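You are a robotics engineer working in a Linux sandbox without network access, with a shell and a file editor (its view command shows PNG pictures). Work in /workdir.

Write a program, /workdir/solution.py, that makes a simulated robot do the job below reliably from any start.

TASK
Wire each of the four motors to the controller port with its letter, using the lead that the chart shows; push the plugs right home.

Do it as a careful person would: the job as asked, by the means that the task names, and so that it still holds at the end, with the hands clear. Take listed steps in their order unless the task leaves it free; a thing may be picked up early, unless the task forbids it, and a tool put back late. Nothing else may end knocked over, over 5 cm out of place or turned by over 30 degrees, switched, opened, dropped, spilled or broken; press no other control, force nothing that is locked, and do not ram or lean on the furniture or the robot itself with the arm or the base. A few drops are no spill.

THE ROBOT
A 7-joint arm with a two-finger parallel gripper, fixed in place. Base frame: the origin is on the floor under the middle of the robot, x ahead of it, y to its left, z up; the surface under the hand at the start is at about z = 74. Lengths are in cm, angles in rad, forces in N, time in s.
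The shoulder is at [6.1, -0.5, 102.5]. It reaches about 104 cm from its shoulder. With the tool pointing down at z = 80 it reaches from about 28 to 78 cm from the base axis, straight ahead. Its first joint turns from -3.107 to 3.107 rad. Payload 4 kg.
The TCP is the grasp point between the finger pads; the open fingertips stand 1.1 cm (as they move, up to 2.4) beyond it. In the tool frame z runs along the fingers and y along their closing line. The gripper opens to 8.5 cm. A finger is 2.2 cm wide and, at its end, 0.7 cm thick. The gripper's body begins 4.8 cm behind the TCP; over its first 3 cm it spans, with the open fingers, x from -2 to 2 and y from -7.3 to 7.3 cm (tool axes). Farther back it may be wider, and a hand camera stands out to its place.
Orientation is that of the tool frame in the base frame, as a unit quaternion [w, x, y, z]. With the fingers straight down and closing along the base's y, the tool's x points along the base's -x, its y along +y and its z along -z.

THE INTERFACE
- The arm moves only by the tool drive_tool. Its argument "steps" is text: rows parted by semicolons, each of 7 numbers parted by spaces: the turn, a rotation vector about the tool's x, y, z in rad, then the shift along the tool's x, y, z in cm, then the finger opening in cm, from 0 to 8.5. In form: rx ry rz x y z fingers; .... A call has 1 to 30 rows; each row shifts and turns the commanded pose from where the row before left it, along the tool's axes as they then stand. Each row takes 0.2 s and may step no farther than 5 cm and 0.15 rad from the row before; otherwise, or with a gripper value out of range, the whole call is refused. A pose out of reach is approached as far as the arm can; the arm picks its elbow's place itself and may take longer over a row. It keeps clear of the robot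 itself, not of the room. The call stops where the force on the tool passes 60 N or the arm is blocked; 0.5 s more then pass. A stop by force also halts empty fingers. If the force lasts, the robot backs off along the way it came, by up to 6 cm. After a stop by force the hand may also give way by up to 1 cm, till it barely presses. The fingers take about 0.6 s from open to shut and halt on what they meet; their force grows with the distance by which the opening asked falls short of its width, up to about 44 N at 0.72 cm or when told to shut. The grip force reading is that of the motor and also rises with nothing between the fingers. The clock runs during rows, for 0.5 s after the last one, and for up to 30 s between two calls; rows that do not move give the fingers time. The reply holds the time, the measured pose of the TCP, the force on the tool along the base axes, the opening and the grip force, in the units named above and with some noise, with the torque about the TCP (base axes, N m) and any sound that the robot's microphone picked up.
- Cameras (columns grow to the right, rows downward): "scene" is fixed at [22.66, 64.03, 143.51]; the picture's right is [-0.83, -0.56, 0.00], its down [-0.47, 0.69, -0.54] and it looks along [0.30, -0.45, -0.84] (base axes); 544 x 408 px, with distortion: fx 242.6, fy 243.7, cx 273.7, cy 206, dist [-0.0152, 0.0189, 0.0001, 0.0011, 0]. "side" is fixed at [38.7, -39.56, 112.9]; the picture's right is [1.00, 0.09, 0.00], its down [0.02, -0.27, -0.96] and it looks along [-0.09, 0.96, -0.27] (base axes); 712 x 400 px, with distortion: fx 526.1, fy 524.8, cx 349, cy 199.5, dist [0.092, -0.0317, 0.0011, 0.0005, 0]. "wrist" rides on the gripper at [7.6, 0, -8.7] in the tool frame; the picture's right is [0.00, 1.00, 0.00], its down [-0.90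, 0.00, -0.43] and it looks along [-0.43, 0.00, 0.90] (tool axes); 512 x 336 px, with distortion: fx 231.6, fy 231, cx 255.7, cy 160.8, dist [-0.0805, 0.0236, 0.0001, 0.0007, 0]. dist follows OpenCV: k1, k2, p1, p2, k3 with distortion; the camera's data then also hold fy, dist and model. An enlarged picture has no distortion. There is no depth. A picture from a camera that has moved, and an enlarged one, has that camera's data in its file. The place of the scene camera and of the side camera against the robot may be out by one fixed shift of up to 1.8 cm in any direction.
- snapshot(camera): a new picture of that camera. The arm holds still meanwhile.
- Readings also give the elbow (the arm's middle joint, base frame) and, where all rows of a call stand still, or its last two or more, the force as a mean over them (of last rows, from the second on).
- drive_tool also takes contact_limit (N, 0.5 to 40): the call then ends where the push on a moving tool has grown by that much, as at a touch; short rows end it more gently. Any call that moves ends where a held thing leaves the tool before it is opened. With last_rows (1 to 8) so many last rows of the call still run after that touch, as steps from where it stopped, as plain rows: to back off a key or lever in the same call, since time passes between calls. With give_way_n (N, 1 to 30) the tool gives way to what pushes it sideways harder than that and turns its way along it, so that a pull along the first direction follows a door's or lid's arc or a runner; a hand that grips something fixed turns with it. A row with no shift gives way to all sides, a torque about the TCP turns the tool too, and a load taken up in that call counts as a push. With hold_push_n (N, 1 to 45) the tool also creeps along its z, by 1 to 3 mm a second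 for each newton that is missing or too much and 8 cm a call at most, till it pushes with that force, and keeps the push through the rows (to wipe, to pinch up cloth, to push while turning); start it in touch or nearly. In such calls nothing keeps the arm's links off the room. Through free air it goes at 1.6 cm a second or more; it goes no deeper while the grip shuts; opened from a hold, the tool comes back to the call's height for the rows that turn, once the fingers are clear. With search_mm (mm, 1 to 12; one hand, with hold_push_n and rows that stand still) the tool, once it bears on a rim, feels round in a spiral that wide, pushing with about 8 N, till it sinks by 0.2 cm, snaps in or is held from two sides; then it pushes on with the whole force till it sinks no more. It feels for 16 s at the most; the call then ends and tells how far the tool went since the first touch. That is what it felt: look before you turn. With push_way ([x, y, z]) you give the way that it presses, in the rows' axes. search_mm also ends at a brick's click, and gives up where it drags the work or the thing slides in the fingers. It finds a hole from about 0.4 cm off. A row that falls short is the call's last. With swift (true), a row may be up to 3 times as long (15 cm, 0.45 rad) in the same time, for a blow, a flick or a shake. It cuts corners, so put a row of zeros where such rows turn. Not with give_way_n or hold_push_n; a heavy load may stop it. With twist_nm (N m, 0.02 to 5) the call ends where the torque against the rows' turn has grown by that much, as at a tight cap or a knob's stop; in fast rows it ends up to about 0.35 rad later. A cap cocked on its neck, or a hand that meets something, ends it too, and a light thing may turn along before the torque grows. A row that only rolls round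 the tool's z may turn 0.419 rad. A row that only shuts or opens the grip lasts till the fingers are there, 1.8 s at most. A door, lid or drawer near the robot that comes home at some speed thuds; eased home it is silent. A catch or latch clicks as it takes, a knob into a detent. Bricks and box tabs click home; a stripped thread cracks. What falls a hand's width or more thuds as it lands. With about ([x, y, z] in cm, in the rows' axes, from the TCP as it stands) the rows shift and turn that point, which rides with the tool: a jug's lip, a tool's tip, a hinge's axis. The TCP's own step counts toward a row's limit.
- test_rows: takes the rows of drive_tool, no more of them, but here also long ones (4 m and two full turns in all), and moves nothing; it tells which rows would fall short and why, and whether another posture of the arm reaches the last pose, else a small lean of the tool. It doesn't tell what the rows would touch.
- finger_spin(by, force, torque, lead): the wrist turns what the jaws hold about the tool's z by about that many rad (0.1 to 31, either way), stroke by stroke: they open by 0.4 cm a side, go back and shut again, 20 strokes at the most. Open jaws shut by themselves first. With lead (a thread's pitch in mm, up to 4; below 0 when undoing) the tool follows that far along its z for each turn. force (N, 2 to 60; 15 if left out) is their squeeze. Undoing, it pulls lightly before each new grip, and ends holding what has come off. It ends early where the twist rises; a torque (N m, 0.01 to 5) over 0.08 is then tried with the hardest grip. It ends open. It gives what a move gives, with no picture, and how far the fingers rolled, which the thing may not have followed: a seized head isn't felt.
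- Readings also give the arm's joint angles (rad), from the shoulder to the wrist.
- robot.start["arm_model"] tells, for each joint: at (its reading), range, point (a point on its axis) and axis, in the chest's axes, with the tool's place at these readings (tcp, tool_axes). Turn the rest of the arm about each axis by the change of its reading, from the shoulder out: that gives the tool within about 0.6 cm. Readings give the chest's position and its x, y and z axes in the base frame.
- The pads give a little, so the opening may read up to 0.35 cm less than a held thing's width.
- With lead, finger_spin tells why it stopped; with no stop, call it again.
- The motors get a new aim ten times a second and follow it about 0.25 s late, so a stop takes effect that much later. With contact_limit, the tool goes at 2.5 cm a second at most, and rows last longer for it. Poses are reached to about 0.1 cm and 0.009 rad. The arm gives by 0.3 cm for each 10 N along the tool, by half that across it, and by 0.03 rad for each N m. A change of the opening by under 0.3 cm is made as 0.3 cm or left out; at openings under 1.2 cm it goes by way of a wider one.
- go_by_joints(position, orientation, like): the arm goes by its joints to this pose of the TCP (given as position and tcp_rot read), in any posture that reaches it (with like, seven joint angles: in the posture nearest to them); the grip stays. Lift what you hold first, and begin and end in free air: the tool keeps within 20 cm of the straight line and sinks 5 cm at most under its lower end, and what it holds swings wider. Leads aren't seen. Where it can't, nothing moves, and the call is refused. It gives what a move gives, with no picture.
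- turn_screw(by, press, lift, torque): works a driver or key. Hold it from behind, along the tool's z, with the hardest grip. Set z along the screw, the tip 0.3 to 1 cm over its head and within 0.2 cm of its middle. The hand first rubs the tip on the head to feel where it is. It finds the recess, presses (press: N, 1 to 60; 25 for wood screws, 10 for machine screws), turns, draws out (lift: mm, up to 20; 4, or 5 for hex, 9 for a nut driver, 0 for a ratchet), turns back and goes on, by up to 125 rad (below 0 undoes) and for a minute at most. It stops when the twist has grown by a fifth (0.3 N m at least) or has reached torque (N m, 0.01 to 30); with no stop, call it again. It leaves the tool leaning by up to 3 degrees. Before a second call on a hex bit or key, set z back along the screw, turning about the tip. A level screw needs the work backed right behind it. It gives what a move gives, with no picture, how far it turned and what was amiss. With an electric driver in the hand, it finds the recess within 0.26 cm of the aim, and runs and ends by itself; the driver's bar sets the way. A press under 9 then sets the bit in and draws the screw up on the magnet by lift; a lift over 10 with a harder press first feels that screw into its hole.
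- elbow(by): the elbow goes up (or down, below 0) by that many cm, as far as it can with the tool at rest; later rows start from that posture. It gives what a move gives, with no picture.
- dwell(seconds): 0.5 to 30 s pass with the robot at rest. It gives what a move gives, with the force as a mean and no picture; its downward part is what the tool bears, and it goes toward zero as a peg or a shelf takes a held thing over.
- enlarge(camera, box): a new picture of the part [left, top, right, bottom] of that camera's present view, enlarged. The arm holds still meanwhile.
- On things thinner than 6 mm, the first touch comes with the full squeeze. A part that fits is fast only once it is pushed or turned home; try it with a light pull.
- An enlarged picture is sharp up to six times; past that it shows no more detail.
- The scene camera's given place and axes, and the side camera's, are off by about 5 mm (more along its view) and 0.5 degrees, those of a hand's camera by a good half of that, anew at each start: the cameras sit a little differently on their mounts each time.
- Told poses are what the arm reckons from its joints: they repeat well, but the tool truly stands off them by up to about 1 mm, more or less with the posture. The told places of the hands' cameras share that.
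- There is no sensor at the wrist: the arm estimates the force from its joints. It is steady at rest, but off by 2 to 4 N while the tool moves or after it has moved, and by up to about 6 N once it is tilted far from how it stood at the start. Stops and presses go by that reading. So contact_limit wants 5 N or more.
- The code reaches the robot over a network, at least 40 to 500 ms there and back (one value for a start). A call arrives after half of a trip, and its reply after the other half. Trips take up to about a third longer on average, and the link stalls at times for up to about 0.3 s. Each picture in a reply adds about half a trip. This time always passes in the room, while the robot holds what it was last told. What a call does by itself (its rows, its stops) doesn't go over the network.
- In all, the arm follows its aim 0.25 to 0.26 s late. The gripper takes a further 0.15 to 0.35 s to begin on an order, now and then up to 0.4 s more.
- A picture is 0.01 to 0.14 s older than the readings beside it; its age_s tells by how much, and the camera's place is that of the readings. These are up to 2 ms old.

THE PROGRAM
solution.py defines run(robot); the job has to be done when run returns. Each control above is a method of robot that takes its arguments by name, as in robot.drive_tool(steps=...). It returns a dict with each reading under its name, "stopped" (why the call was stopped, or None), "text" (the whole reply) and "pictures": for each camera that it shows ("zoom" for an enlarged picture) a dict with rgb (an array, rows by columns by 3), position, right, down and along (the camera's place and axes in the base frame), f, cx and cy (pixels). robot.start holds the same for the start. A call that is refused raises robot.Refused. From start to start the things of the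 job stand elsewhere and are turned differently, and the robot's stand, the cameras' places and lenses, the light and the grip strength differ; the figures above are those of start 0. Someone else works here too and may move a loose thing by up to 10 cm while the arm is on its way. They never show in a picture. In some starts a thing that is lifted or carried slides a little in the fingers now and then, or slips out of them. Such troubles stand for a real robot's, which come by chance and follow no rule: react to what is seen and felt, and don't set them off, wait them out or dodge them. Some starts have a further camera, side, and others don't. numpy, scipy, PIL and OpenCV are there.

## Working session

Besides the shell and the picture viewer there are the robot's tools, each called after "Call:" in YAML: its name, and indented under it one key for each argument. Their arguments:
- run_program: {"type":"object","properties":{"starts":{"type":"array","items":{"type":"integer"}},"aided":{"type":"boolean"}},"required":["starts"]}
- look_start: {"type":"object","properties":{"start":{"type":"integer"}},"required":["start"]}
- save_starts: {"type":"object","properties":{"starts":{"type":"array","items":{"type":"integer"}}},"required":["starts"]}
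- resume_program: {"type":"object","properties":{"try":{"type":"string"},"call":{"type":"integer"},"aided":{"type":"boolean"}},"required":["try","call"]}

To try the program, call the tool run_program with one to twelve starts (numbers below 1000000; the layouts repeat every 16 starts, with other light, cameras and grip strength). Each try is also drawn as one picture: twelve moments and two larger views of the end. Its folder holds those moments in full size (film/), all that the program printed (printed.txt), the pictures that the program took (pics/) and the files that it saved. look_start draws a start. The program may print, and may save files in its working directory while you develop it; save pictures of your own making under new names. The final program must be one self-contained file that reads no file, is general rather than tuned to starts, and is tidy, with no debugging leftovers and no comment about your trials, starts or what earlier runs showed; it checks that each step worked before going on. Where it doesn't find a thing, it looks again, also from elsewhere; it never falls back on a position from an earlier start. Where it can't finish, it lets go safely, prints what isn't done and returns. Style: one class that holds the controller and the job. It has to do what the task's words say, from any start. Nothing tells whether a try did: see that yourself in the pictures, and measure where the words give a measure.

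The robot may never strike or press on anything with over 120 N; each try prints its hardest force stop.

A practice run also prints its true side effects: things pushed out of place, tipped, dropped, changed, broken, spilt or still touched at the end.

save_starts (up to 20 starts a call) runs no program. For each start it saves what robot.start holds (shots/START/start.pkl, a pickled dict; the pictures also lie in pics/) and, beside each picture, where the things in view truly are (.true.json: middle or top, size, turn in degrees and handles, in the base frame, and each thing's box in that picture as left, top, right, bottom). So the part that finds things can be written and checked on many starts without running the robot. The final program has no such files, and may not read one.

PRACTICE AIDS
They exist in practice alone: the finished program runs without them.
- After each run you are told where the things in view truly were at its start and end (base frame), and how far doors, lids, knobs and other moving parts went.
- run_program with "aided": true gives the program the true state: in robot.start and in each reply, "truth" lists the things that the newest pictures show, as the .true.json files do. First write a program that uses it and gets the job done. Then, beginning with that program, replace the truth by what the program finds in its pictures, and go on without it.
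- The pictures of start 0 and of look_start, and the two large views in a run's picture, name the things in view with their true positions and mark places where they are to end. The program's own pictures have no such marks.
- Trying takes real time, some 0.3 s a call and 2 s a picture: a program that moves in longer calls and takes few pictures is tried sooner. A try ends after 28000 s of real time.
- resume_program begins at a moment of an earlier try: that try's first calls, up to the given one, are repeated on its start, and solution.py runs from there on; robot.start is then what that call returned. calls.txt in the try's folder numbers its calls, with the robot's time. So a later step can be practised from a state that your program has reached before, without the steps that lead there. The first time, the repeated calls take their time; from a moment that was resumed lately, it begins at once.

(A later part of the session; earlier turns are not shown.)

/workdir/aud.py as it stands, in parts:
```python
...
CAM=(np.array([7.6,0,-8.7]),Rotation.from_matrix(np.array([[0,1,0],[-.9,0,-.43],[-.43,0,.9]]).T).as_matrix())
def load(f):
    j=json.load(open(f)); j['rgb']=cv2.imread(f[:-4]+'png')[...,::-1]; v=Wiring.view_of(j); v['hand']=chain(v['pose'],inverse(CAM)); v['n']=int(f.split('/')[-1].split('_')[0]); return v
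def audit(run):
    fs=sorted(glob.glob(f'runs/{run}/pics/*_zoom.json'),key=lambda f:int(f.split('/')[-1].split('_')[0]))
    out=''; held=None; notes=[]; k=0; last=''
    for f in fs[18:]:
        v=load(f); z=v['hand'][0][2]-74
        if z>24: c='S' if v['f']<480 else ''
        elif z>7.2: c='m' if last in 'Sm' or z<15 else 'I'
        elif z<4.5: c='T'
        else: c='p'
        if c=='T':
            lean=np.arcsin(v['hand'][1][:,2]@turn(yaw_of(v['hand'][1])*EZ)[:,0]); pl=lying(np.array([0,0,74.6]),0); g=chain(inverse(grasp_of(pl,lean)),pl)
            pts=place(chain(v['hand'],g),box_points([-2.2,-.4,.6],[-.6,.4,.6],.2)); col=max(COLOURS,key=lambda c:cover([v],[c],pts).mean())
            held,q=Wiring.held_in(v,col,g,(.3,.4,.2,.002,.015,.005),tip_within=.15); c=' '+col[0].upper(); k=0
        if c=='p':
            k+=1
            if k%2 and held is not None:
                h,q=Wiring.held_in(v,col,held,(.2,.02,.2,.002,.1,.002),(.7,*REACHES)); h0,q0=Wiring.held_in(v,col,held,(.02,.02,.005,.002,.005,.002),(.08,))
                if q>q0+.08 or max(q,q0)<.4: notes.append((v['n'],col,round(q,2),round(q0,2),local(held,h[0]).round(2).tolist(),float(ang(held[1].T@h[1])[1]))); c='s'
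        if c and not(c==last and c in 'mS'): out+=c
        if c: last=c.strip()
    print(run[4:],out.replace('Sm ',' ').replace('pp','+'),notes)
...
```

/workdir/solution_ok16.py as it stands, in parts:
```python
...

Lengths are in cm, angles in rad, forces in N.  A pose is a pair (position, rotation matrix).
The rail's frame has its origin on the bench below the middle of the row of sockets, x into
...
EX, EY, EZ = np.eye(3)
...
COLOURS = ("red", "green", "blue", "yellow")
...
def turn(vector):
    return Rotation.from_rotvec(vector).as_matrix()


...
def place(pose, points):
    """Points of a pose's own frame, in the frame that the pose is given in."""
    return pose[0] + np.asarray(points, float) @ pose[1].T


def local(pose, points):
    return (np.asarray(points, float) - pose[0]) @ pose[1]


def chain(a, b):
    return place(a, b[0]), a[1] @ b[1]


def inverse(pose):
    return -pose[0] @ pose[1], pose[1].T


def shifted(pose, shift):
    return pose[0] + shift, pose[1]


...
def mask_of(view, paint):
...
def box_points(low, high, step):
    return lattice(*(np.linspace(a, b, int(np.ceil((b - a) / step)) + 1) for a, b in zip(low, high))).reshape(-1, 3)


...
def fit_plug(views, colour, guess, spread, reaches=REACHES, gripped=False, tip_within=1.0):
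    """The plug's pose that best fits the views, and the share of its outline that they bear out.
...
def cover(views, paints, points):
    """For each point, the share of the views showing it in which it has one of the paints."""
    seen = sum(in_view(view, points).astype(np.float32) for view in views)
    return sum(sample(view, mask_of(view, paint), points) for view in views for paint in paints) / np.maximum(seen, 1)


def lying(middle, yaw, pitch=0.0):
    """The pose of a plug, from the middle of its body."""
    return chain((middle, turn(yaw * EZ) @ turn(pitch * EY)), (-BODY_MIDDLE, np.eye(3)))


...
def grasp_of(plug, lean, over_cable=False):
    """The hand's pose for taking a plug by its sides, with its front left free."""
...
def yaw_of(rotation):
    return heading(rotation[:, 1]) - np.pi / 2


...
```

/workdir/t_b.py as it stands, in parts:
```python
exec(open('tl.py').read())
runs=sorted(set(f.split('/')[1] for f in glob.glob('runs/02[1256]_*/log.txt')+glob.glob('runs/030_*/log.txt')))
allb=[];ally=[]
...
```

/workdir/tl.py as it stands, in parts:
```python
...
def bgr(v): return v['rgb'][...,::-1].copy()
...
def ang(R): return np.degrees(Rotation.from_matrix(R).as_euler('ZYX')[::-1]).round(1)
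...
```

View /workdir/v/a.png

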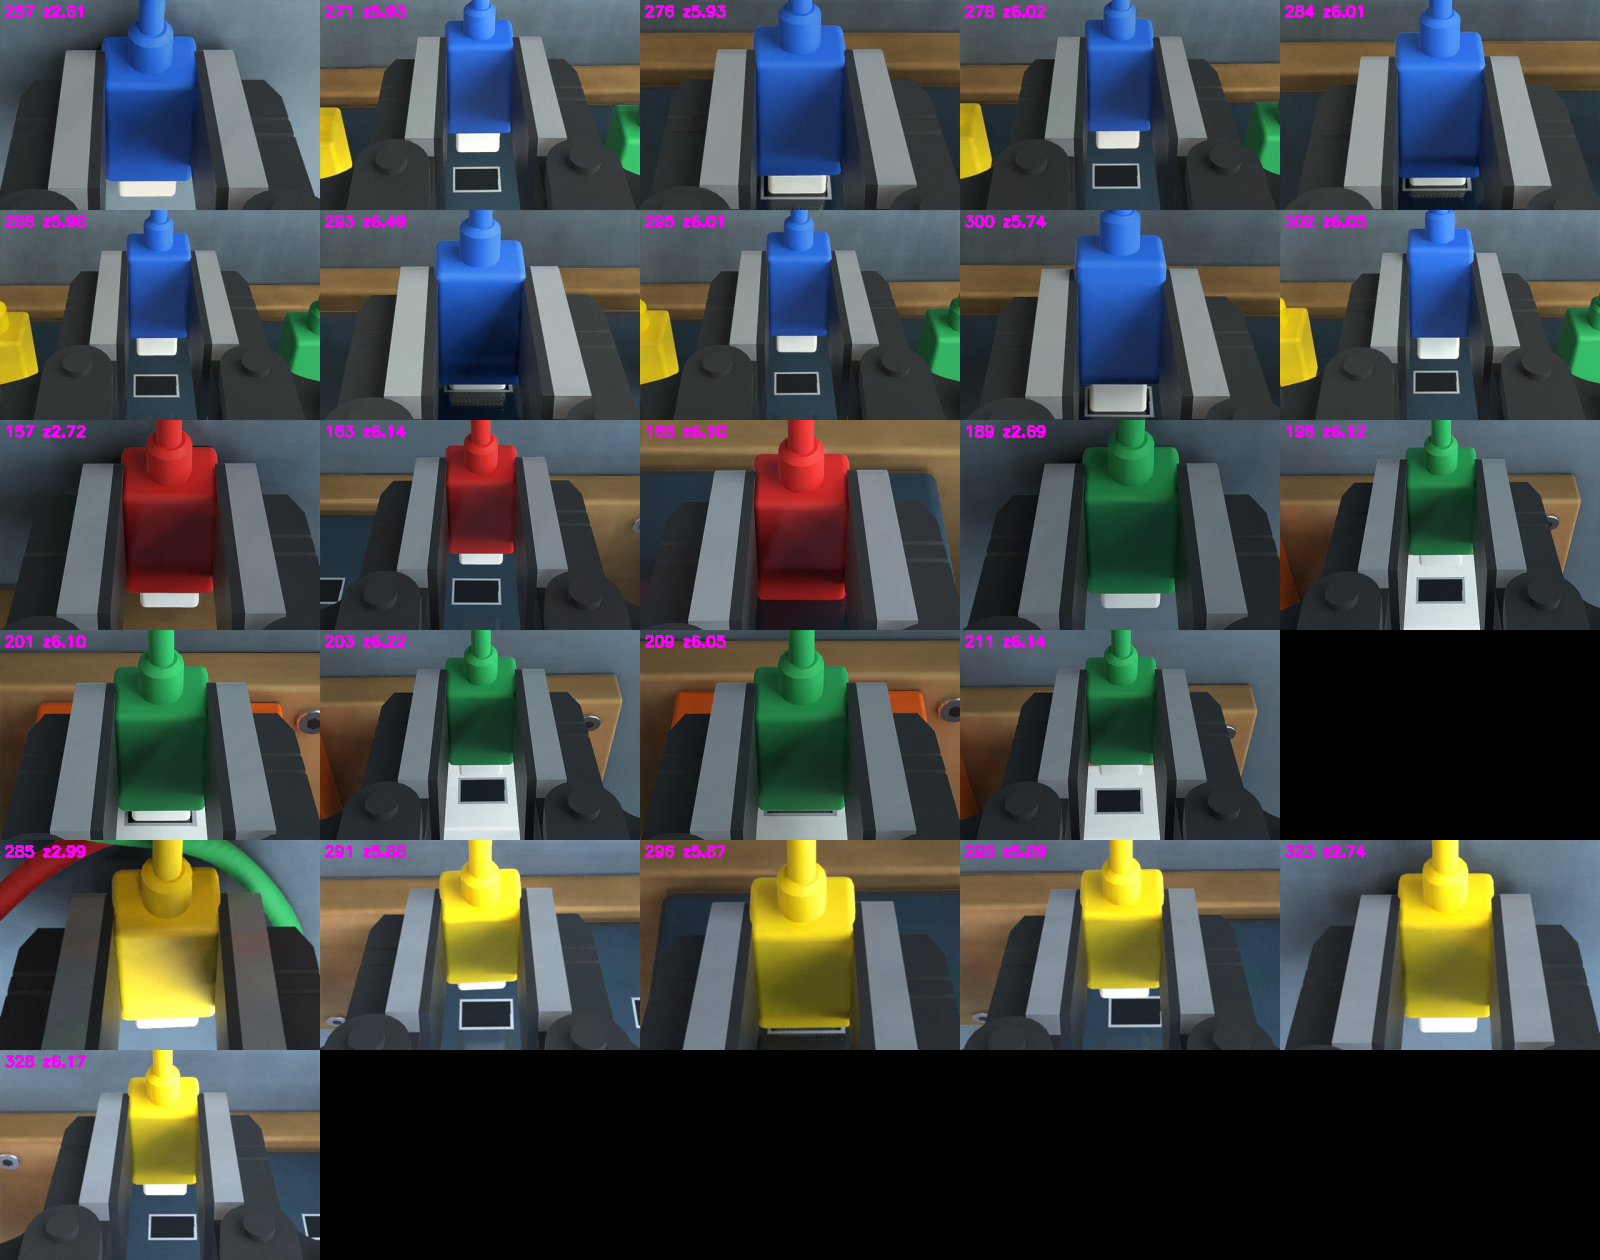

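Call:
run_program:
  starts: [48211,730052,9157,260438,551703,87624,314169,902010,66651,423308,178413,645102]

```text
start 48211: the program ran to its end; ended at 538 s after 329 calls; force stops 0; side effects: none; picture: runs/033_start48211/film.png
truly, at the start (base frame, cm): blue lead middle [24.9, 35.7, 74.3]; blue plug middle [25.7, 47.0, 74.6], turned -33.0 degrees; blue plug middle [34.9, 41.0, 74.6], turned -33.0 degrees; red lead middle [31.4, 43.4, 74.5]; red plug middle [31.7, 55.2, 74.6], turned -35.0 degrees; red plug middle [40.7, 48.9, 74.6], turned -35.0 degrees; green lead middle [45.9, 27.2, 74.3]; green plug middle [49.5, 37.9, 74.6], turned -48.0 degrees; green plug middle [56.9, 29.8, 74.6], turned -48.0 degrees; yellow lead middle [52.4, 12.3, 74.3]; yellow plug middle [54.7, 23.5, 74.6], turned -41.0 degrees; yellow plug middle [63.0, 16.3, 74.6], turned -41.0 degrees
truly, at the end (base frame, cm): blue lead middle [52.0, 27.5, 76.6]; blue plug middle [50.2, 41.3, 78.0], turned -44.0 degrees; blue plug middle [65.9, 25.6, 78.0], turned -45.0 degrees; red lead middle [34.3, 43.6, 76.1]; red plug middle [36.9, 54.6, 78.0], turned -45.0 degrees; red plug middle [43.9, 47.6, 78.0], turned -45.0 degrees; green lead middle [33.2, 46.5, 76.3]; green plug middle [31.2, 60.2, 78.0], turned -45.0 degrees; green plug middle [47.0, 44.5, 78.0], turned -45.0 degrees; yellow lead middle [50.0, 27.8, 75.9]; yellow plug middle [53.3, 38.2, 78.0], turned -45.0 degrees; yellow plug middle [60.3, 31.2, 78.0], turned -45.0 degrees; wiring chart middle [57.3, 68.2, 87.3], turned -40.0 degrees

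start 730052: the program ran to its end; ended at 669 s after 312 calls; force stops 0; side effects: none; picture: runs/033_start730052/film.png
truly, at the start (base frame, cm): blue lead middle [20.7, 57.5, 74.3]; blue plug middle [20.2, 68.9, 74.6], turned -26.0 degrees; blue plug middle [30.1, 64.0, 74.6], turned -26.0 degrees; red lead middle [40.7, 37.4, 74.3]; red plug middle [43.3, 48.4, 74.6], turned -42.0 degrees; red plug middle [51.4, 41.0, 74.6], turned -42.0 degrees; green lead middle [35.6, 28.9, 74.3]; green plug middle [38.1, 40.0, 74.6], turned -42.0 degrees; green plug middle [46.3, 32.7, 74.6], turned -41.0 degrees; yellow lead middle [57.8, 22.3, 74.3]; yellow plug middle [66.1, 30.1, 74.6], turned -76.0 degrees; yellow plug middle [68.8, 19.5, 74.6], turned -76.0 degrees
truly, at the end (base frame, cm): blue lead middle [52.0, 34.6, 76.7]; blue plug middle [50.2, 48.4, 78.0], turned -44.0 degrees; blue plug middle [65.9, 32.6, 78.0], turned -45.0 degrees; red lead middle [33.7, 51.2, 76.0]; red plug middle [36.9, 61.6, 78.0], turned -44.0 degrees; red plug middle [43.9, 54.6, 78.0], turned -45.0 degrees; green lead middle [33.1, 53.5, 76.7]; green plug middle [31.2, 67.3, 78.0], turned -44.0 degrees; green plug middle [47.0, 51.6, 78.0], turned -45.0 degrees; yellow lead middle [49.4, 35.7, 76.0]; yellow plug middle [53.2, 45.3, 78.0], turned -45.0 degrees; yellow plug middle [60.2, 38.3, 78.0], turned -45.0 degrees; wiring chart middle [65.3, 70.9, 87.3], turned -47.0 degrees

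start 9157: the program ran to its end; ended at 694 s after 353 calls; force stops 0; side effects: none; picture: runs/033_start9157/film.png
truly, at the start (base frame, cm): blue lead middle [11.8, 54.4, 74.3]; blue plug middle [12.8, 65.7, 74.6], turned -34.0 degrees; blue plug middle [21.9, 59.6, 74.6], turned -34.0 degrees; red lead middle [30.4, 42.7, 74.3]; red plug middle [29.8, 53.4, 74.6], turned -20.0 degrees; red plug middle [40.1, 49.6, 74.6], turned -20.0 degrees; green lead middle [35.8, 27.6, 74.4]; green plug middle [35.5, 39.1, 74.6], turned -28.0 degrees; green plug middle [45.4, 33.5, 74.6], turned -27.0 degrees; yellow lead middle [45.4, 28.0, 74.3]; yellow plug middle [43.6, 39.1, 74.6], turned -21.0 degrees; yellow plug middle [54.0, 35.5, 74.6], turned -20.0 degrees
truly, at the end (base frame, cm): blue lead middle [44.9, 34.6, 76.6]; blue plug middle [43.1, 48.4, 77.9], turned -44.0 degrees; blue plug middle [58.8, 32.7, 78.0], turned -45.0 degrees; red lead middle [25.6, 52.2, 76.0]; red plug middle [29.8, 61.7, 77.9], turned -46.0 degrees; red plug middle [36.8, 54.6, 78.0], turned -44.0 degrees; green lead middle [26.2, 53.4, 76.6]; green plug middle [24.2, 67.3, 78.0], turned -45.0 degrees; green plug middle [39.9, 51.6, 78.0], turned -45.0 degrees; yellow lead middle [42.9, 34.9, 75.9]; yellow plug middle [46.2, 45.3, 78.0], turned -45.0 degrees; yellow plug middle [53.2, 38.3, 78.0], turned -45.0 degrees; wiring chart middle [56.5, 69.0, 87.3], turned -32.0 degrees

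start 260438: the program ran to its end; ended at 441 s after 280 calls; force stops 0; side effects: none; picture: runs/033_start260438/film.png
truly, at the start (base frame, cm): blue lead middle [41.4, 26.8, 74.3]; blue plug middle [50.8, 33.1, 74.6], turned -85.0 degrees; blue plug middle [51.8, 22.1, 74.6], turned -85.0 degrees; red lead middle [35.0, 11.3, 74.3]; red plug middle [44.1, 18.1, 74.6], turned -83.0 degrees; red plug middle [45.6, 7.2, 74.6], turned -82.0 degrees; green lead middle [37.2, -9.3, 74.3]; green plug middle [46.4, -2.9, 74.6], turned -83.0 degrees; green plug middle [47.7, -13.8, 74.6], turned -83.0 degrees; yellow lead middle [29.8, -21.3, 74.3]; yellow plug middle [39.6, -15.7, 74.6], turned -90.0 degrees; yellow plug middle [39.7, -26.7, 74.6], turned -89.0 degrees
truly, at the end (base frame, cm): blue lead middle [46.3, -12.3, 76.6]; blue plug middle [54.7, -1.2, 78.0], turned -89.0 degrees; blue plug middle [54.7, -23.5, 78.0], turned -90.0 degrees; red lead middle [45.0, 12.6, 76.0]; red plug middle [54.7, 17.5, 78.0], turned -90.0 degrees; red plug middle [54.7, 7.6, 78.0], turned -90.0 degrees; green lead middle [46.4, 14.5, 76.2]; green plug middle [54.7, 25.5, 78.0], turned -90.0 degrees; green plug middle [54.7, 3.2, 78.0], turned -90.0 degrees; yellow lead middle [45.0, -10.6, 76.0]; yellow plug middle [54.7, -5.6, 78.0], turned -90.0 degrees; yellow plug middle [54.7, -15.5, 78.0], turned -90.0 degrees; wiring chart middle [84.2, 1.3, 87.3], turned -86.0 degrees

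start 551703: the program ran to its end; ended at 492 s after 306 calls; force stops 0; side effects: none; picture: runs/033_start551703/film.png
truly, at the start (base frame, cm): blue lead middle [21.6, 54.4, 74.3]; blue plug middle [22.6, 65.7, 74.6], turned -34.0 degrees; blue plug middle [31.7, 59.6, 74.6], turned -34.0 degrees; red lead middle [36.9, 42.1, 74.3]; red plug middle [39.3, 53.2, 74.6], turned -41.0 degrees; red plug middle [47.6, 46.0, 74.6], turned -41.0 degrees; green lead middle [35.3, 32.8, 74.4]; green plug middle [35.3, 44.2, 74.6], turned -28.0 degrees; green plug middle [44.9, 38.8, 74.6], turned -29.0 degrees; yellow lead middle [62.8, 13.7, 74.3]; yellow plug middle [66.3, 24.6, 74.6], turned -47.0 degrees; yellow plug middle [73.8, 16.5, 74.6], turned -47.0 degrees
truly, at the end (base frame, cm): blue lead middle [55.5, 31.1, 76.7]; blue plug middle [53.7, 44.9, 78.0], turned -45.0 degrees; blue plug middle [69.4, 29.1, 78.0], turned -45.0 degrees; red lead middle [37.0, 47.8, 76.1]; red plug middle [40.4, 58.1, 78.0], turned -45.0 degrees; red plug middle [47.4, 51.1, 78.0], turned -45.0 degrees; green lead middle [40.7, 51.9, 82.2]; green plug middle [34.8, 63.6, 78.1], turned -41.0 degrees; green plug middle [50.5, 48.0, 78.1], turned -47.0 degrees; yellow lead middle [53.5, 31.4, 76.0]; yellow plug middle [56.8, 41.8, 78.0], turned -45.0 degrees; yellow plug middle [63.8, 34.8, 78.0], turned -45.0 degrees; wiring chart middle [62.5, 75.2, 87.3], turned -55.0 degrees

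start 87624: the program ran to its end; ended at 537 s after 330 calls; force stops 0; side effects: none; picture: runs/033_start87624/film.png
truly, at the start (base frame, cm): blue lead middle [11.4, 63.8, 74.3]; blue plug middle [19.5, 71.9, 74.6], turned -74.0 degrees; blue plug middle [22.5, 61.3, 74.6], turned -74.0 degrees; red lead middle [31.4, 49.1, 74.3]; red plug middle [31.7, 60.4, 74.6], turned -31.0 degrees; red plug middle [41.2, 54.8, 74.6], turned -31.0 degrees; green lead middle [37.0, 37.3, 74.3]; green plug middle [41.2, 47.8, 74.6], turned -51.0 degrees; green plug middle [48.1, 39.3, 74.6], turned -51.0 degrees; yellow lead middle [55.5, 21.2, 74.3]; yellow plug middle [60.7, 31.3, 74.6], turned -56.0 degrees; yellow plug middle [66.8, 22.1, 74.6], turned -56.0 degrees
truly, at the end (base frame, cm): blue lead middle [48.4, 38.2, 76.7]; blue plug middle [46.6, 52.0, 78.0], turned -44.0 degrees; blue plug middle [62.4, 36.2, 78.0], turned -45.0 degrees; red lead middle [30.0, 54.8, 76.0]; red plug middle [33.4, 65.2, 78.0], turned -45.0 degrees; red plug middle [40.4, 58.2, 78.0], turned -45.0 degrees; green lead middle [29.7, 57.1, 76.2]; green plug middle [27.7, 70.8, 78.0], turned -44.0 degrees; green plug middle [43.5, 55.1, 78.0], turned -45.0 degrees; yellow lead middle [46.4, 38.5, 76.0]; yellow plug middle [49.7, 48.9, 78.0], turned -45.0 degrees; yellow plug middle [56.7, 41.8, 78.0], turned -45.0 degrees; wiring chart middle [64.5, 62.8, 87.3], turned -43.0 degrees

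start 314169: the program ran to its end; ended at 584 s after 327 calls; force stops 0; side effects: none; picture: runs/033_start314169/film.png
truly, at the start (base frame, cm): blue lead middle [13.1, 33.3, 74.2]; blue plug middle [16.7, 44.1, 74.6], turned -47.0 degrees; blue plug middle [24.2, 36.0, 74.6], turned -47.0 degrees; red lead middle [27.4, 33.5, 74.3]; red plug middle [31.4, 44.1, 74.6], turned -49.0 degrees; red plug middle [38.5, 35.8, 74.6], turned -49.0 degrees; green lead middle [43.7, 19.7, 74.3]; green plug middle [48.9, 30.9, 74.6], turned -66.0 degrees; green plug middle [53.3, 20.8, 74.6], turned -66.0 degrees; yellow lead middle [37.1, 5.8, 74.0]; yellow plug middle [42.9, 15.5, 74.6], turned -60.0 degrees; yellow plug middle [48.4, 6.0, 74.6], turned -60.0 degrees
truly, at the end (base frame, cm): blue lead middle [52.0, 20.6, 76.6]; blue plug middle [50.1, 34.3, 78.0], turned -45.0 degrees; blue plug middle [65.9, 18.5, 78.0], turned -45.0 degrees; red lead middle [33.6, 37.1, 75.9]; red plug middle [36.9, 47.5, 78.0], turned -45.0 degrees; red plug middle [43.9, 40.5, 78.0], turned -45.0 degrees; green lead middle [34.1, 38.7, 76.7]; green plug middle [31.2, 53.2, 78.0], turned -44.0 degrees; green plug middle [47.0, 37.4, 78.0], turned -45.0 degrees; yellow lead middle [50.3, 20.4, 75.9]; yellow plug middle [53.2, 31.2, 77.9], turned -45.0 degrees; yellow plug middle [60.2, 24.2, 78.0], turned -45.0 degrees; wiring chart middle [61.3, 58.6, 87.3], turned -31.0 degrees

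start 902010: the program ran to its end; ended at 574 s after 367 calls; force stops 0; side effects: none; picture: runs/033_start902010/film.png
truly, at the start (base frame, cm): blue lead middle [23.2, 54.0, 74.3]; blue plug middle [25.1, 65.2, 74.6], turned -38.0 degrees; blue plug middle [33.7, 58.4, 74.6], turned -38.0 degrees; red lead middle [42.0, 36.0, 74.3]; red plug middle [41.2, 47.1, 74.6], turned -31.0 degrees; red plug middle [51.7, 42.5, 74.6], turned -26.0 degrees; green lead middle [38.0, 32.8, 74.4]; green plug middle [45.4, 41.4, 74.6], turned -71.0 degrees; green plug middle [49.1, 31.1, 74.6], turned -65.0 degrees; yellow lead middle [74.9, 9.5, 74.3]; yellow plug middle [74.4, 20.9, 74.6], turned -27.0 degrees; yellow plug middle [84.2, 15.9, 74.6], turned -27.0 degrees
truly, at the end (base frame, cm): blue lead middle [59.1, 27.5, 76.7]; blue plug middle [57.2, 41.3, 78.0], turned -45.0 degrees; blue plug middle [73.0, 25.6, 78.0], turned -45.0 degrees; red lead middle [40.5, 44.3, 76.0]; red plug middle [43.9, 54.6, 77.9], turned -46.0 degrees; red plug middle [51.0, 47.6, 78.0], turned -45.0 degrees; green lead middle [40.3, 46.4, 76.5]; green plug middle [38.3, 60.2, 78.0], turned -44.0 degrees; green plug middle [54.1, 44.5, 78.0], turned -45.0 degrees; yellow lead middle [57.0, 27.8, 76.0]; yellow plug middle [60.3, 38.2, 78.0], turned -45.0 degrees; yellow plug middle [67.3, 31.2, 78.0], turned -45.0 degrees; wiring chart middle [67.5, 64.8, 87.3], turned -29.0 degrees

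start 66651: the program ran to its end; ended at 535 s after 334 calls; force stops 0; side effects: none; picture: runs/033_start66651/film.png
truly, at the start (base frame, cm): blue lead middle [7.5, 63.9, 74.3]; blue plug middle [16.2, 71.2, 74.6], turned -79.0 degrees; blue plug middle [18.3, 60.4, 74.6], turned -79.0 degrees; red lead middle [26.3, 42.9, 74.3]; red plug middle [28.2, 54.1, 74.6], turned -39.0 degrees; red plug middle [36.8, 47.2, 74.6], turned -39.0 degrees; green lead middle [41.4, 30.7, 74.3]; green plug middle [39.2, 41.2, 74.6], turned -12.0 degrees; green plug middle [49.9, 38.9, 74.6], turned -12.0 degrees; yellow lead middle [39.6, 12.8, 74.2]; yellow plug middle [42.3, 23.8, 74.6], turned -43.0 degrees; yellow plug middle [50.4, 16.3, 74.6], turned -43.0 degrees
truly, at the end (base frame, cm): blue lead middle [44.9, 34.7, 76.6]; blue plug middle [43.1, 48.4, 78.0], turned -45.0 degrees; blue plug middle [58.8, 32.7, 78.0], turned -45.0 degrees; red lead middle [26.4, 51.4, 76.0]; red plug middle [29.8, 61.7, 78.0], turned -45.0 degrees; red plug middle [36.8, 54.7, 78.0], turned -45.0 degrees; green lead middle [25.8, 53.8, 76.7]; green plug middle [24.2, 67.3, 78.0], turned -45.0 degrees; green plug middle [39.9, 51.6, 78.0], turned -45.0 degrees; yellow lead middle [42.9, 34.9, 76.0]; yellow plug middle [46.2, 45.3, 78.0], turned -45.0 degrees; yellow plug middle [53.2, 38.3, 78.0], turned -45.0 degrees; wiring chart middle [61.8, 64.1, 87.3], turned -36.0 degrees

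start 423308: the program ran to its end; ended at 635 s after 359 calls; force stops 0; side effects: none; picture: runs/033_start423308/film.png
truly, at the start (base frame, cm): blue lead middle [29.2, 49.6, 74.3]; blue plug middle [25.1, 60.1, 74.6], turned -7.0 degrees; blue plug middle [36.0, 58.7, 74.6], turned -7.0 degrees; red lead middle [27.4, 40.5, 74.5]; red plug middle [36.5, 47.3, 74.6], turned -82.0 degrees; red plug middle [37.9, 36.3, 74.6], turned -83.0 degrees; green lead middle [36.5, 32.8, 74.3]; green plug middle [39.9, 43.7, 74.6], turned -47.0 degrees; green plug middle [47.4, 35.7, 74.6], turned -47.0 degrees; yellow lead middle [57.6, 23.1, 74.3]; yellow plug middle [54.8, 34.1, 74.6], turned -15.0 degrees; yellow plug middle [65.5, 31.3, 74.6], turned -15.0 degrees
truly, at the end (base frame, cm): blue lead middle [48.5, 38.2, 76.6]; blue plug middle [46.6, 52.0, 78.0], turned -45.0 degrees; blue plug middle [62.4, 36.2, 78.0], turned -45.0 degrees; red lead middle [30.0, 54.9, 76.0]; red plug middle [33.4, 65.2, 78.0], turned -45.0 degrees; red plug middle [40.4, 58.2, 78.0], turned -45.0 degrees; green lead middle [29.6, 57.0, 76.7]; green plug middle [27.7, 70.8, 78.0], turned -45.0 degrees; green plug middle [43.5, 55.1, 78.0], turned -45.0 degrees; yellow lead middle [46.3, 38.5, 75.9]; yellow plug middle [49.7, 48.9, 77.9], turned -46.0 degrees; yellow plug middle [56.7, 41.9, 78.0], turned -45.0 degrees; wiring chart middle [52.2, 74.4, 87.3], turned -41.0 degrees

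start 178413: the program ran to its end; ended at 527 s after 280 calls; force stops 0; side effects: none; picture: runs/033_start178413/film.png
truly, at the start (base frame, cm): blue lead middle [14.1, 45.3, 74.4]; blue plug middle [12.0, 56.6, 74.6], turned -15.0 degrees; blue plug middle [22.1, 52.9, 74.6], turned -17.0 degrees; red lead middle [21.3, 38.3, 74.4]; red plug middle [28.1, 46.7, 74.6], turned -70.0 degrees; red plug middle [32.9, 37.2, 74.6], turned -70.0 degrees; green lead middle [37.2, 29.5, 74.3]; green plug middle [38.6, 40.8, 74.6], turned -36.0 degrees; green plug middle [47.5, 34.3, 74.6], turned -36.0 degrees; yellow lead middle [53.6, 11.2, 74.3]; yellow plug middle [52.1, 22.5, 74.6], turned -21.0 degrees; yellow plug middle [62.3, 18.5, 74.6], turned -21.0 degrees
truly, at the end (base frame, cm): blue lead middle [45.2, 27.3, 76.5]; blue plug middle [43.1, 41.4, 78.0], turned -45.0 degrees; blue plug middle [58.8, 25.6, 78.0], turned -45.0 degrees; red lead middle [26.1, 44.7, 76.1]; red plug middle [29.8, 54.6, 78.0], turned -46.0 degrees; red plug middle [36.8, 47.6, 78.0], turned -45.0 degrees; green lead middle [26.1, 46.3, 76.9]; green plug middle [24.2, 60.2, 78.0], turned -44.0 degrees; green plug middle [39.9, 44.5, 78.0], turned -45.0 degrees; yellow lead middle [43.0, 27.8, 75.9]; yellow plug middle [46.1, 38.2, 77.9], turned -45.0 degrees; yellow plug middle [53.2, 31.2, 78.0], turned -45.0 degrees; wiring chart middle [63.9, 58.7, 87.3], turned -52.0 degrees

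start 645102: the program ran to its end; ended at 606 s after 332 calls; force stops 0; side effects: none; picture: runs/033_start645102/film.png
truly, at the start (base frame, cm): blue lead middle [6.6, 62.8, 74.3]; blue plug middle [14.9, 70.5, 74.6], turned -76.0 degrees; blue plug middle [17.6, 59.8, 74.6], turned -76.0 degrees; red lead middle [26.8, 33.6, 74.4]; red plug middle [26.0, 45.0, 74.6], turned -24.0 degrees; red plug middle [35.9, 40.3, 74.6], turned -25.0 degrees; green lead middle [35.4, 35.6, 74.3]; green plug middle [36.2, 46.9, 74.6], turned -33.0 degrees; green plug middle [45.4, 40.9, 74.6], turned -33.0 degrees; yellow lead middle [43.7, 15.5, 74.3]; yellow plug middle [43.6, 26.8, 74.6], turned -29.0 degrees; yellow plug middle [53.2, 21.6, 74.6], turned -29.0 degrees
truly, at the end (base frame, cm): blue lead middle [41.4, 38.2, 76.6]; blue plug middle [39.5, 51.9, 78.0], turned -44.0 degrees; blue plug middle [55.3, 36.2, 78.0], turned -45.0 degrees; red lead middle [23.0, 54.8, 76.0]; red plug middle [26.3, 65.2, 78.0], turned -45.0 degrees; red plug middle [33.3, 58.2, 78.0], turned -45.0 degrees; green lead middle [22.6, 57.1, 76.2]; green plug middle [20.6, 70.8, 78.0], turned -45.0 degrees; green plug middle [36.4, 55.1, 78.0], turned -45.0 degrees; yellow lead middle [39.4, 38.4, 75.9]; yellow plug middle [42.6, 48.8, 78.0], turned -45.0 degrees; yellow plug middle [49.6, 41.8, 78.0], turned -45.0 degrees; wiring chart middle [50.0, 78.5, 87.3], turned -36.0 degrees
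```

View /workdir/runs/033_start551703/film.png

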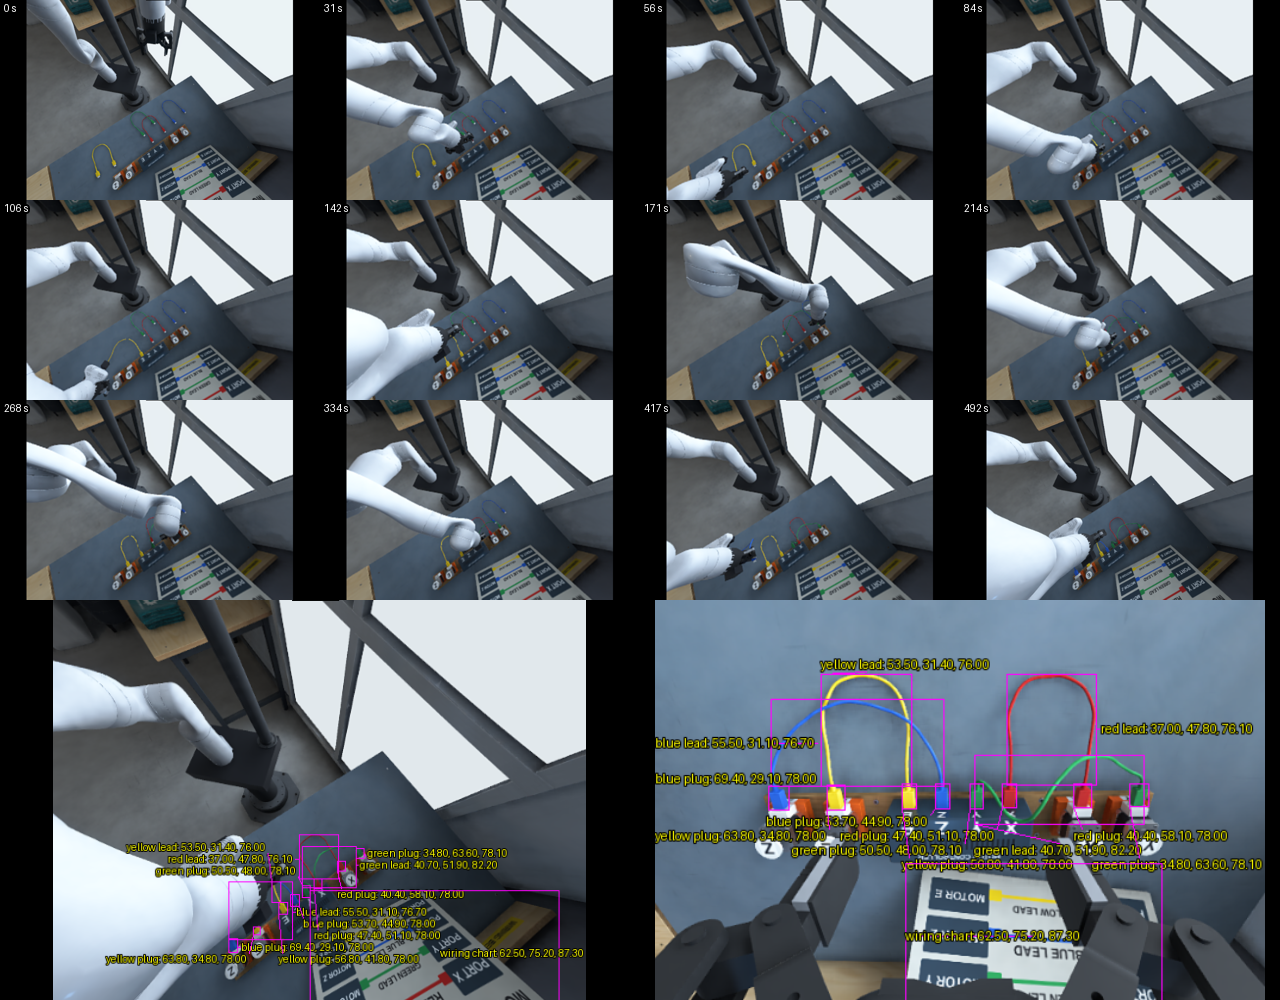

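```bash
cd /workdir; cat runs/033_start*/printed.txt | wc -c; python3 aud.py $(cd runs; ls -d 033_*) | cut -c1-260
```

```text
0
start178413  R+ R+ G++ G+ Y+ Y+ B+ B+III []
start260438  R+ R+ G+ G+ Y+ Y+ B+ B+III []
start314169  B B R+ R+ G+ Gsp Y+ Y+ B+ B+III [(224, 'green', 0.7, 0.38, [0.07, 0.01, 0.17], -2.4)]
start423308  B B R+ R+ G+ G+ Y++Sm Y+ B+ B+III []
start48211  B B R+ R+ G+ G+ Y+ Y+ B+ B+III []
start551703  Y+ Y+ G+ G+ R+Sm R+ B+ B+III []
start645102  B B R+ R+ G+ G+ Y+ Y+ B+ B+III []
start66651  R+ R+ Gm G+ G+ Ys Y+ Y+ Bsp B+III [(234, 'yellow', 0.85, 0.73, [-0.21, -0.0, 0.2], -5.7), (332, 'blue', 0.87, 0.78, [-0.05, 0.0, 0.11], -4.6)]
start730052  R+ R+ G+ G+ Y+SmSm Y+ B+ B+III []
start87624  B B R+ R+ G++ G+ Y+ Y+ B+ B+III []
start902010  G+ G+ R Y+ Y+ R+SmSmSm R+ Bsp B+III [(368, 'blue', 0.84, 0.76, [-0.1, -0.0, 0.16], -5.2)]
start9157  B Rspspsp R+ G+ Gm Y+ Y+ G+ B++ B+III [(99, 'red', 0.75, 0.4, [-0.36, 0.0, 0.04], -5.6), (105, 'red', 0.75, 0.39, [-0.35, 0.0, 0.04], -5.9), (114, 'red', 0.73, 0.36, [-0.35, 0.0, 0.04], -6.0)]
```

```bash
cd /workdir && python3 - <<'E'
exec(open('aud.py').read().split('def audit')[0])
run='033_start551703'
vs=[load(f) for f in sorted(glob.glob(f'runs/{run}/pics/*_zoom.json'),key=lambda f:int(f.split('/')[-1].split('_')[0]))]
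print([(v['n'],round(float(v['hand'][0][2]-74),1)) for v in vs if 150<v['n']<290])
sel=[v for v in vs if 160<v['n']<275 and (v['hand'][0][2]-74>7.2)]
sel=[v for v in sel if v['hand'][0][2]-74<24 or v['centre'][0]<256][-13:]+vs[-3:]
ims=[]
for v in sel:
    im=cv2.resize(bgr(v),(400,262),interpolation=cv2.INTER_AREA); cv2.putText(im,'%d z%.1f'%(v['n'],v['hand'][0][2]-74),(4,16),0,.5,(255,0,255),2); ims.append(im)
ims+=[ims[0]*0]*(-len(ims)%4)
cv2.imwrite('v/a.png',np.vstack([np.hstack(ims[i:i+4]) for i in range(0,len(ims),4)]))
E
```

```text
[(151, 13.7), (153, 13.7), (155, 8.2), (160, 3.0), (166, 6.5), (169, 6.4), (175, 30.9), (176, 30.9), (178, 31.1), (179, 31.0), (182, 13.7), (184, 13.8), (186, 13.5), (189, 8.3), (193, 2.7), (199, 6.2), (203, 6.2), (209, 31.0), (210, 31.0), (212, 30.8), (213, 30.8), (216, 11.3), (231, 30.9), (232, 30.9), (235, 13.8), (237, 13.7), (239, 13.6), (241, 8.2), (247, 2.9), (252, 6.3), (258, 6.3), (274, 31.0), (275, 31.0), (278, 13.6), (280, 13.6), (282, 13.7), (284, 8.2), (288, 2.8)]
```

View /workdir/v/a.png

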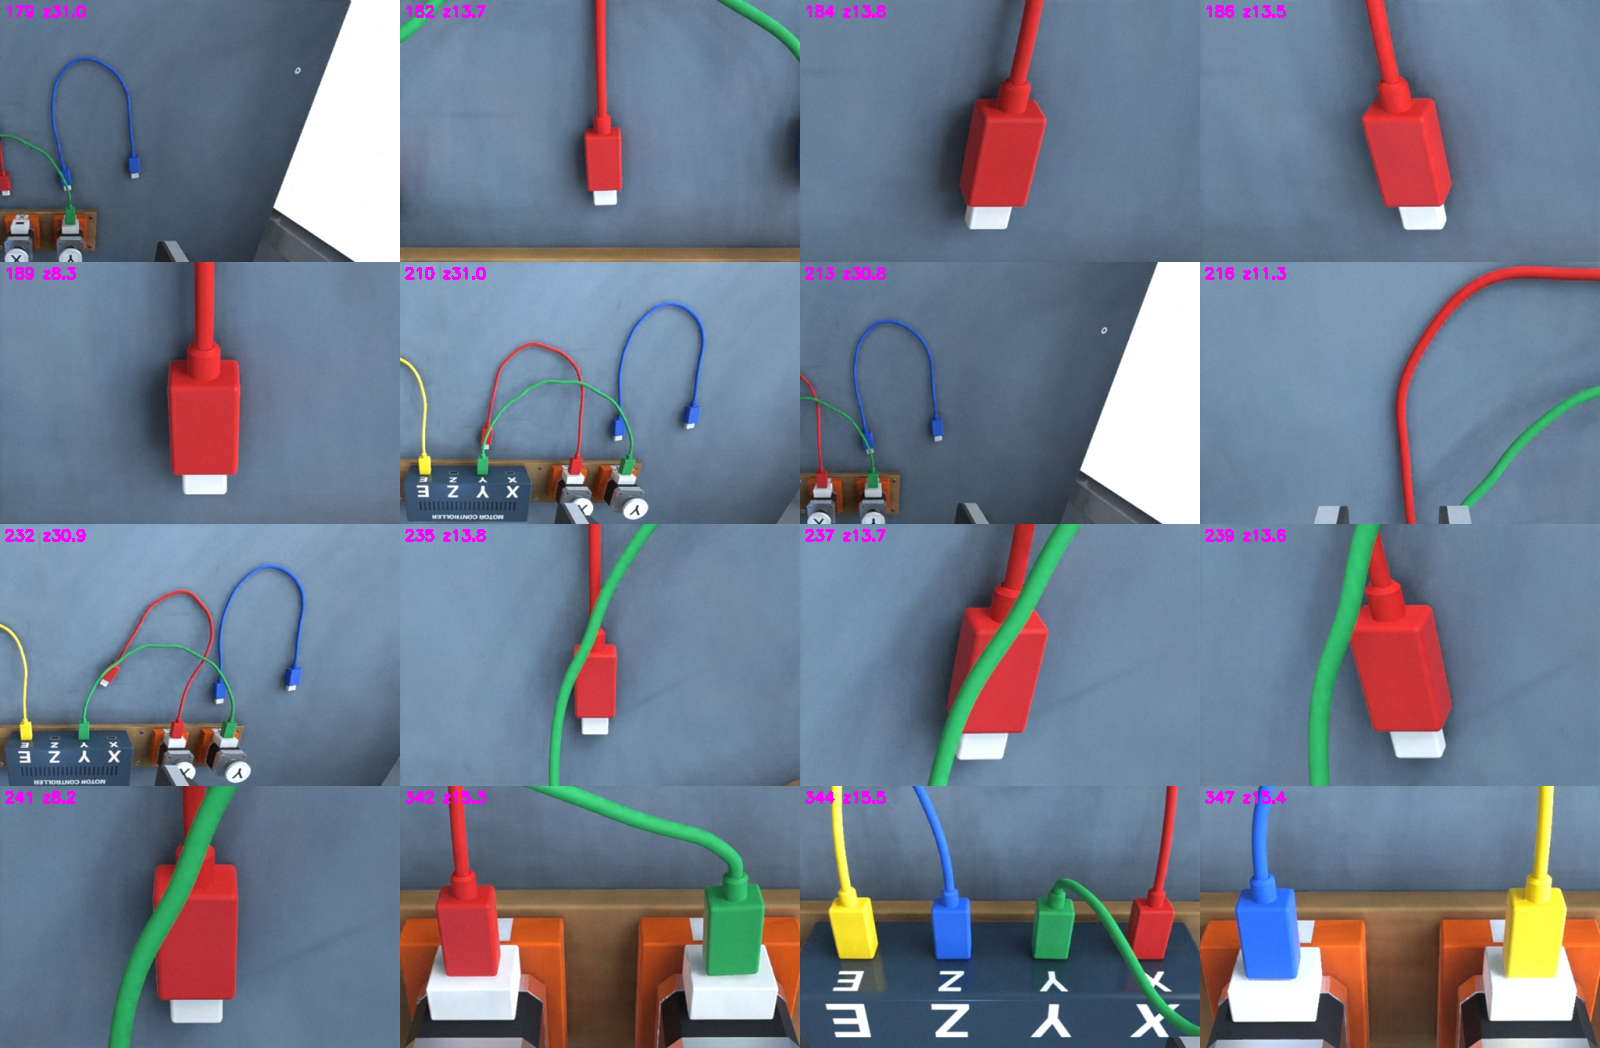

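```bash
cd /workdir && cat > aud3.py <<'E'
exec(open('aud.py').read().split('def audit')[0])
ims=[];tot=0
for d in sorted(glob.glob('runs/02[1256]_*')+glob.glob('runs/03[123]_*')):
    fs=sorted(glob.glob(d+'/pics/*_zoom.json'),key=lambda f:int(f.split('/')[-1].split('_')[0]))
    js=[json.load(open(f)) for f in fs]
    zs=[chain((np.array(j['position']),Rotation.from_matrix(np.array([j['right'],j['down'],j['along']]).T).as_matrix()),inverse(CAM))[0][2]-74 for j in js]
    for i,f in enumerate(fs):
        if i>18 and 7.6<zs[i]<9 and 12.5<zs[i-1]<15:
            v=load(f); tot+=1
            lean=np.arcsin(v['hand'][1][:,2]@turn(yaw_of(v['hand'][1])*EZ)[:,0]); pl=lying(np.array([0,0,74.6]),0); g=chain(inverse(shifted(grasp_of(pl,lean),5.5*EZ)),pl); pl=chain(v['hand'],g)
            top=place(pl,box_points([-2.6,-.7,.75],[.6,.7,.75],.1)); sh={c:cover([v],[c],top).mean() for c in COLOURS}; col=max(sh,key=sh.get); o=sum(sh.values())-sh[col]
            if o>.02:
                taken=zs[i+1]<4.5
                n=lambda k:int(fs[k].split('/')[-1].split('_')[0])
                nxt=next(k for k in range(i,len(fs)) if zs[k]>14)
                im=cv2.resize(bgr(v),(320,210),interpolation=cv2.INTER_AREA); cv2.putText(im,'%s #%d %.2f %s %d'%(d[5:].replace('start',''),v['n'],o,'T' if taken else '-',n(nxt)-n(nxt-1)),(4,16),0,.5,(255,0,255),2); ims.append(im)
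print(tot,len(ims))
ims+=[ims[0]*0]*(-len(ims)%5)
cv2.imwrite('v/a.png',np.vstack([np.hstack(ims[i:i+5]) for i in range(0,len(ims),5)]))
# gaps of the green motor plug at inspection
for run in ('031_start103','033_start551703'):
    fs=sorted(glob.glob(f'runs/{run}/pics/*_zoom.json'),key=lambda f:int(f.split('/')[-1].split('_')[0])); v=load(fs[-3])
    for col,p in (('green',[34.8,63.8,78.]),('red',[40.4,58.1,78.])):
        g=chain((np.array(p),turn(np.pi/4*EZ)),(np.array([.85,0,0]),np.eye(3))); q,quality=fit_plug([v],col,g,[.5,.5,.001,.001,.001,.1],tip_within=0)
        print(run,col,local(g,q[0]),ang(g[1].T@q[1]),round(quality,2))
E
python3 aud3.py
```

```text
422 7
031_start103 green [ 0.22 -0.24 -0.  ] [0.  0.  1.7] 0.65
031_start103 red [ 0.33 -0.13 -0.  ] [-0.   0.  -1.8] 0.73
033_start551703 green [ 0.38 -0.51 -0.  ] [0.  0.  3.8] 0.66
033_start551703 red [ 0.49 -0.56  0.  ] [-0.  -0.  -0.6] 0.92
```

View /workdir/v/a.png

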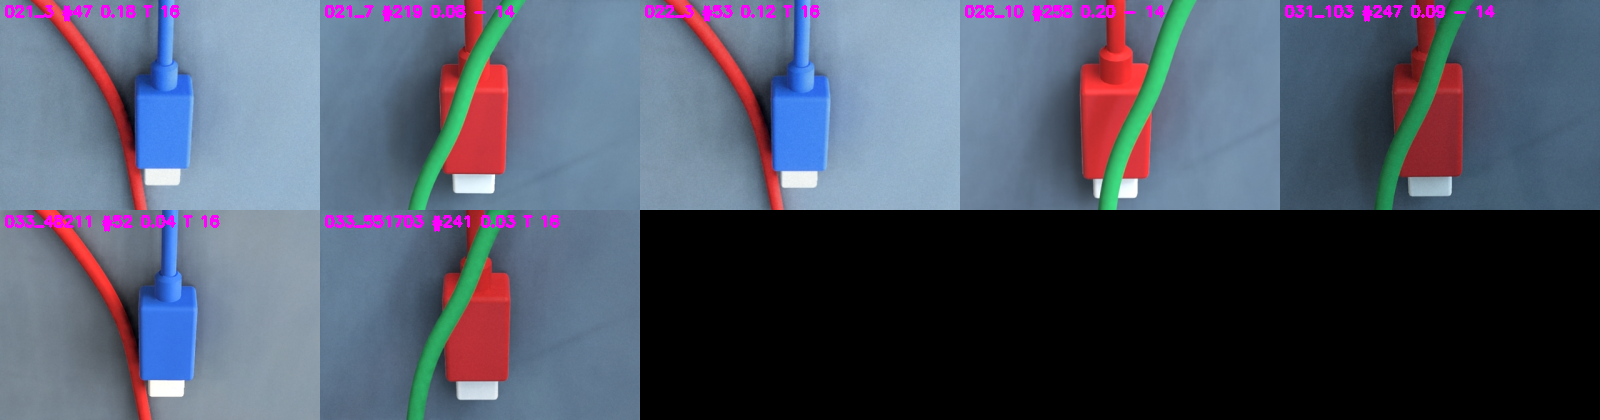

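```bash
cd /workdir && cat > aud4.py <<'E'
exec(open('aud.py').read().split('def audit')[0])
import sys
rows=[]
for run in sys.argv[1:]:
    fs=sorted(glob.glob(f'runs/{run}/pics/*_zoom.json'),key=lambda f:int(f.split('/')[-1].split('_')[0]))
    js=[json.load(open(f)) for f in fs]
    zs=[chain((np.array(j['position']),Rotation.from_matrix(np.array([j['right'],j['down'],j['along']]).T).as_matrix()),inverse(CAM))[0][2]-74 for j in js]
    for i in range(18,len(fs)-3):
        if zs[i]<4.5 and zs[i+1]>7.2:
            v=load(fs[i]); col=max(COLOURS,key=lambda c:mask_of(v,c).mean())
            if col=='blue' and zs[i+1]>24: continue
            ims=[]
            for k in (i-1,i,i+1,i+2,i+3):
                v=load(fs[k]); im=cv2.resize(bgr(v),(320,210),interpolation=cv2.INTER_AREA); cv2.putText(im,'%s #%d z%.1f'%(run[9:],v['n'],zs[k]),(4,16),0,.5,(255,0,255),2); ims.append(im)
            rows.append(np.hstack(ims))
print(len(rows))
if rows: cv2.imwrite('v/a.png',np.vstack(rows))
E
python3 aud4.py $(cd runs; ls -d 03[123]_*)
```

```text
3
```

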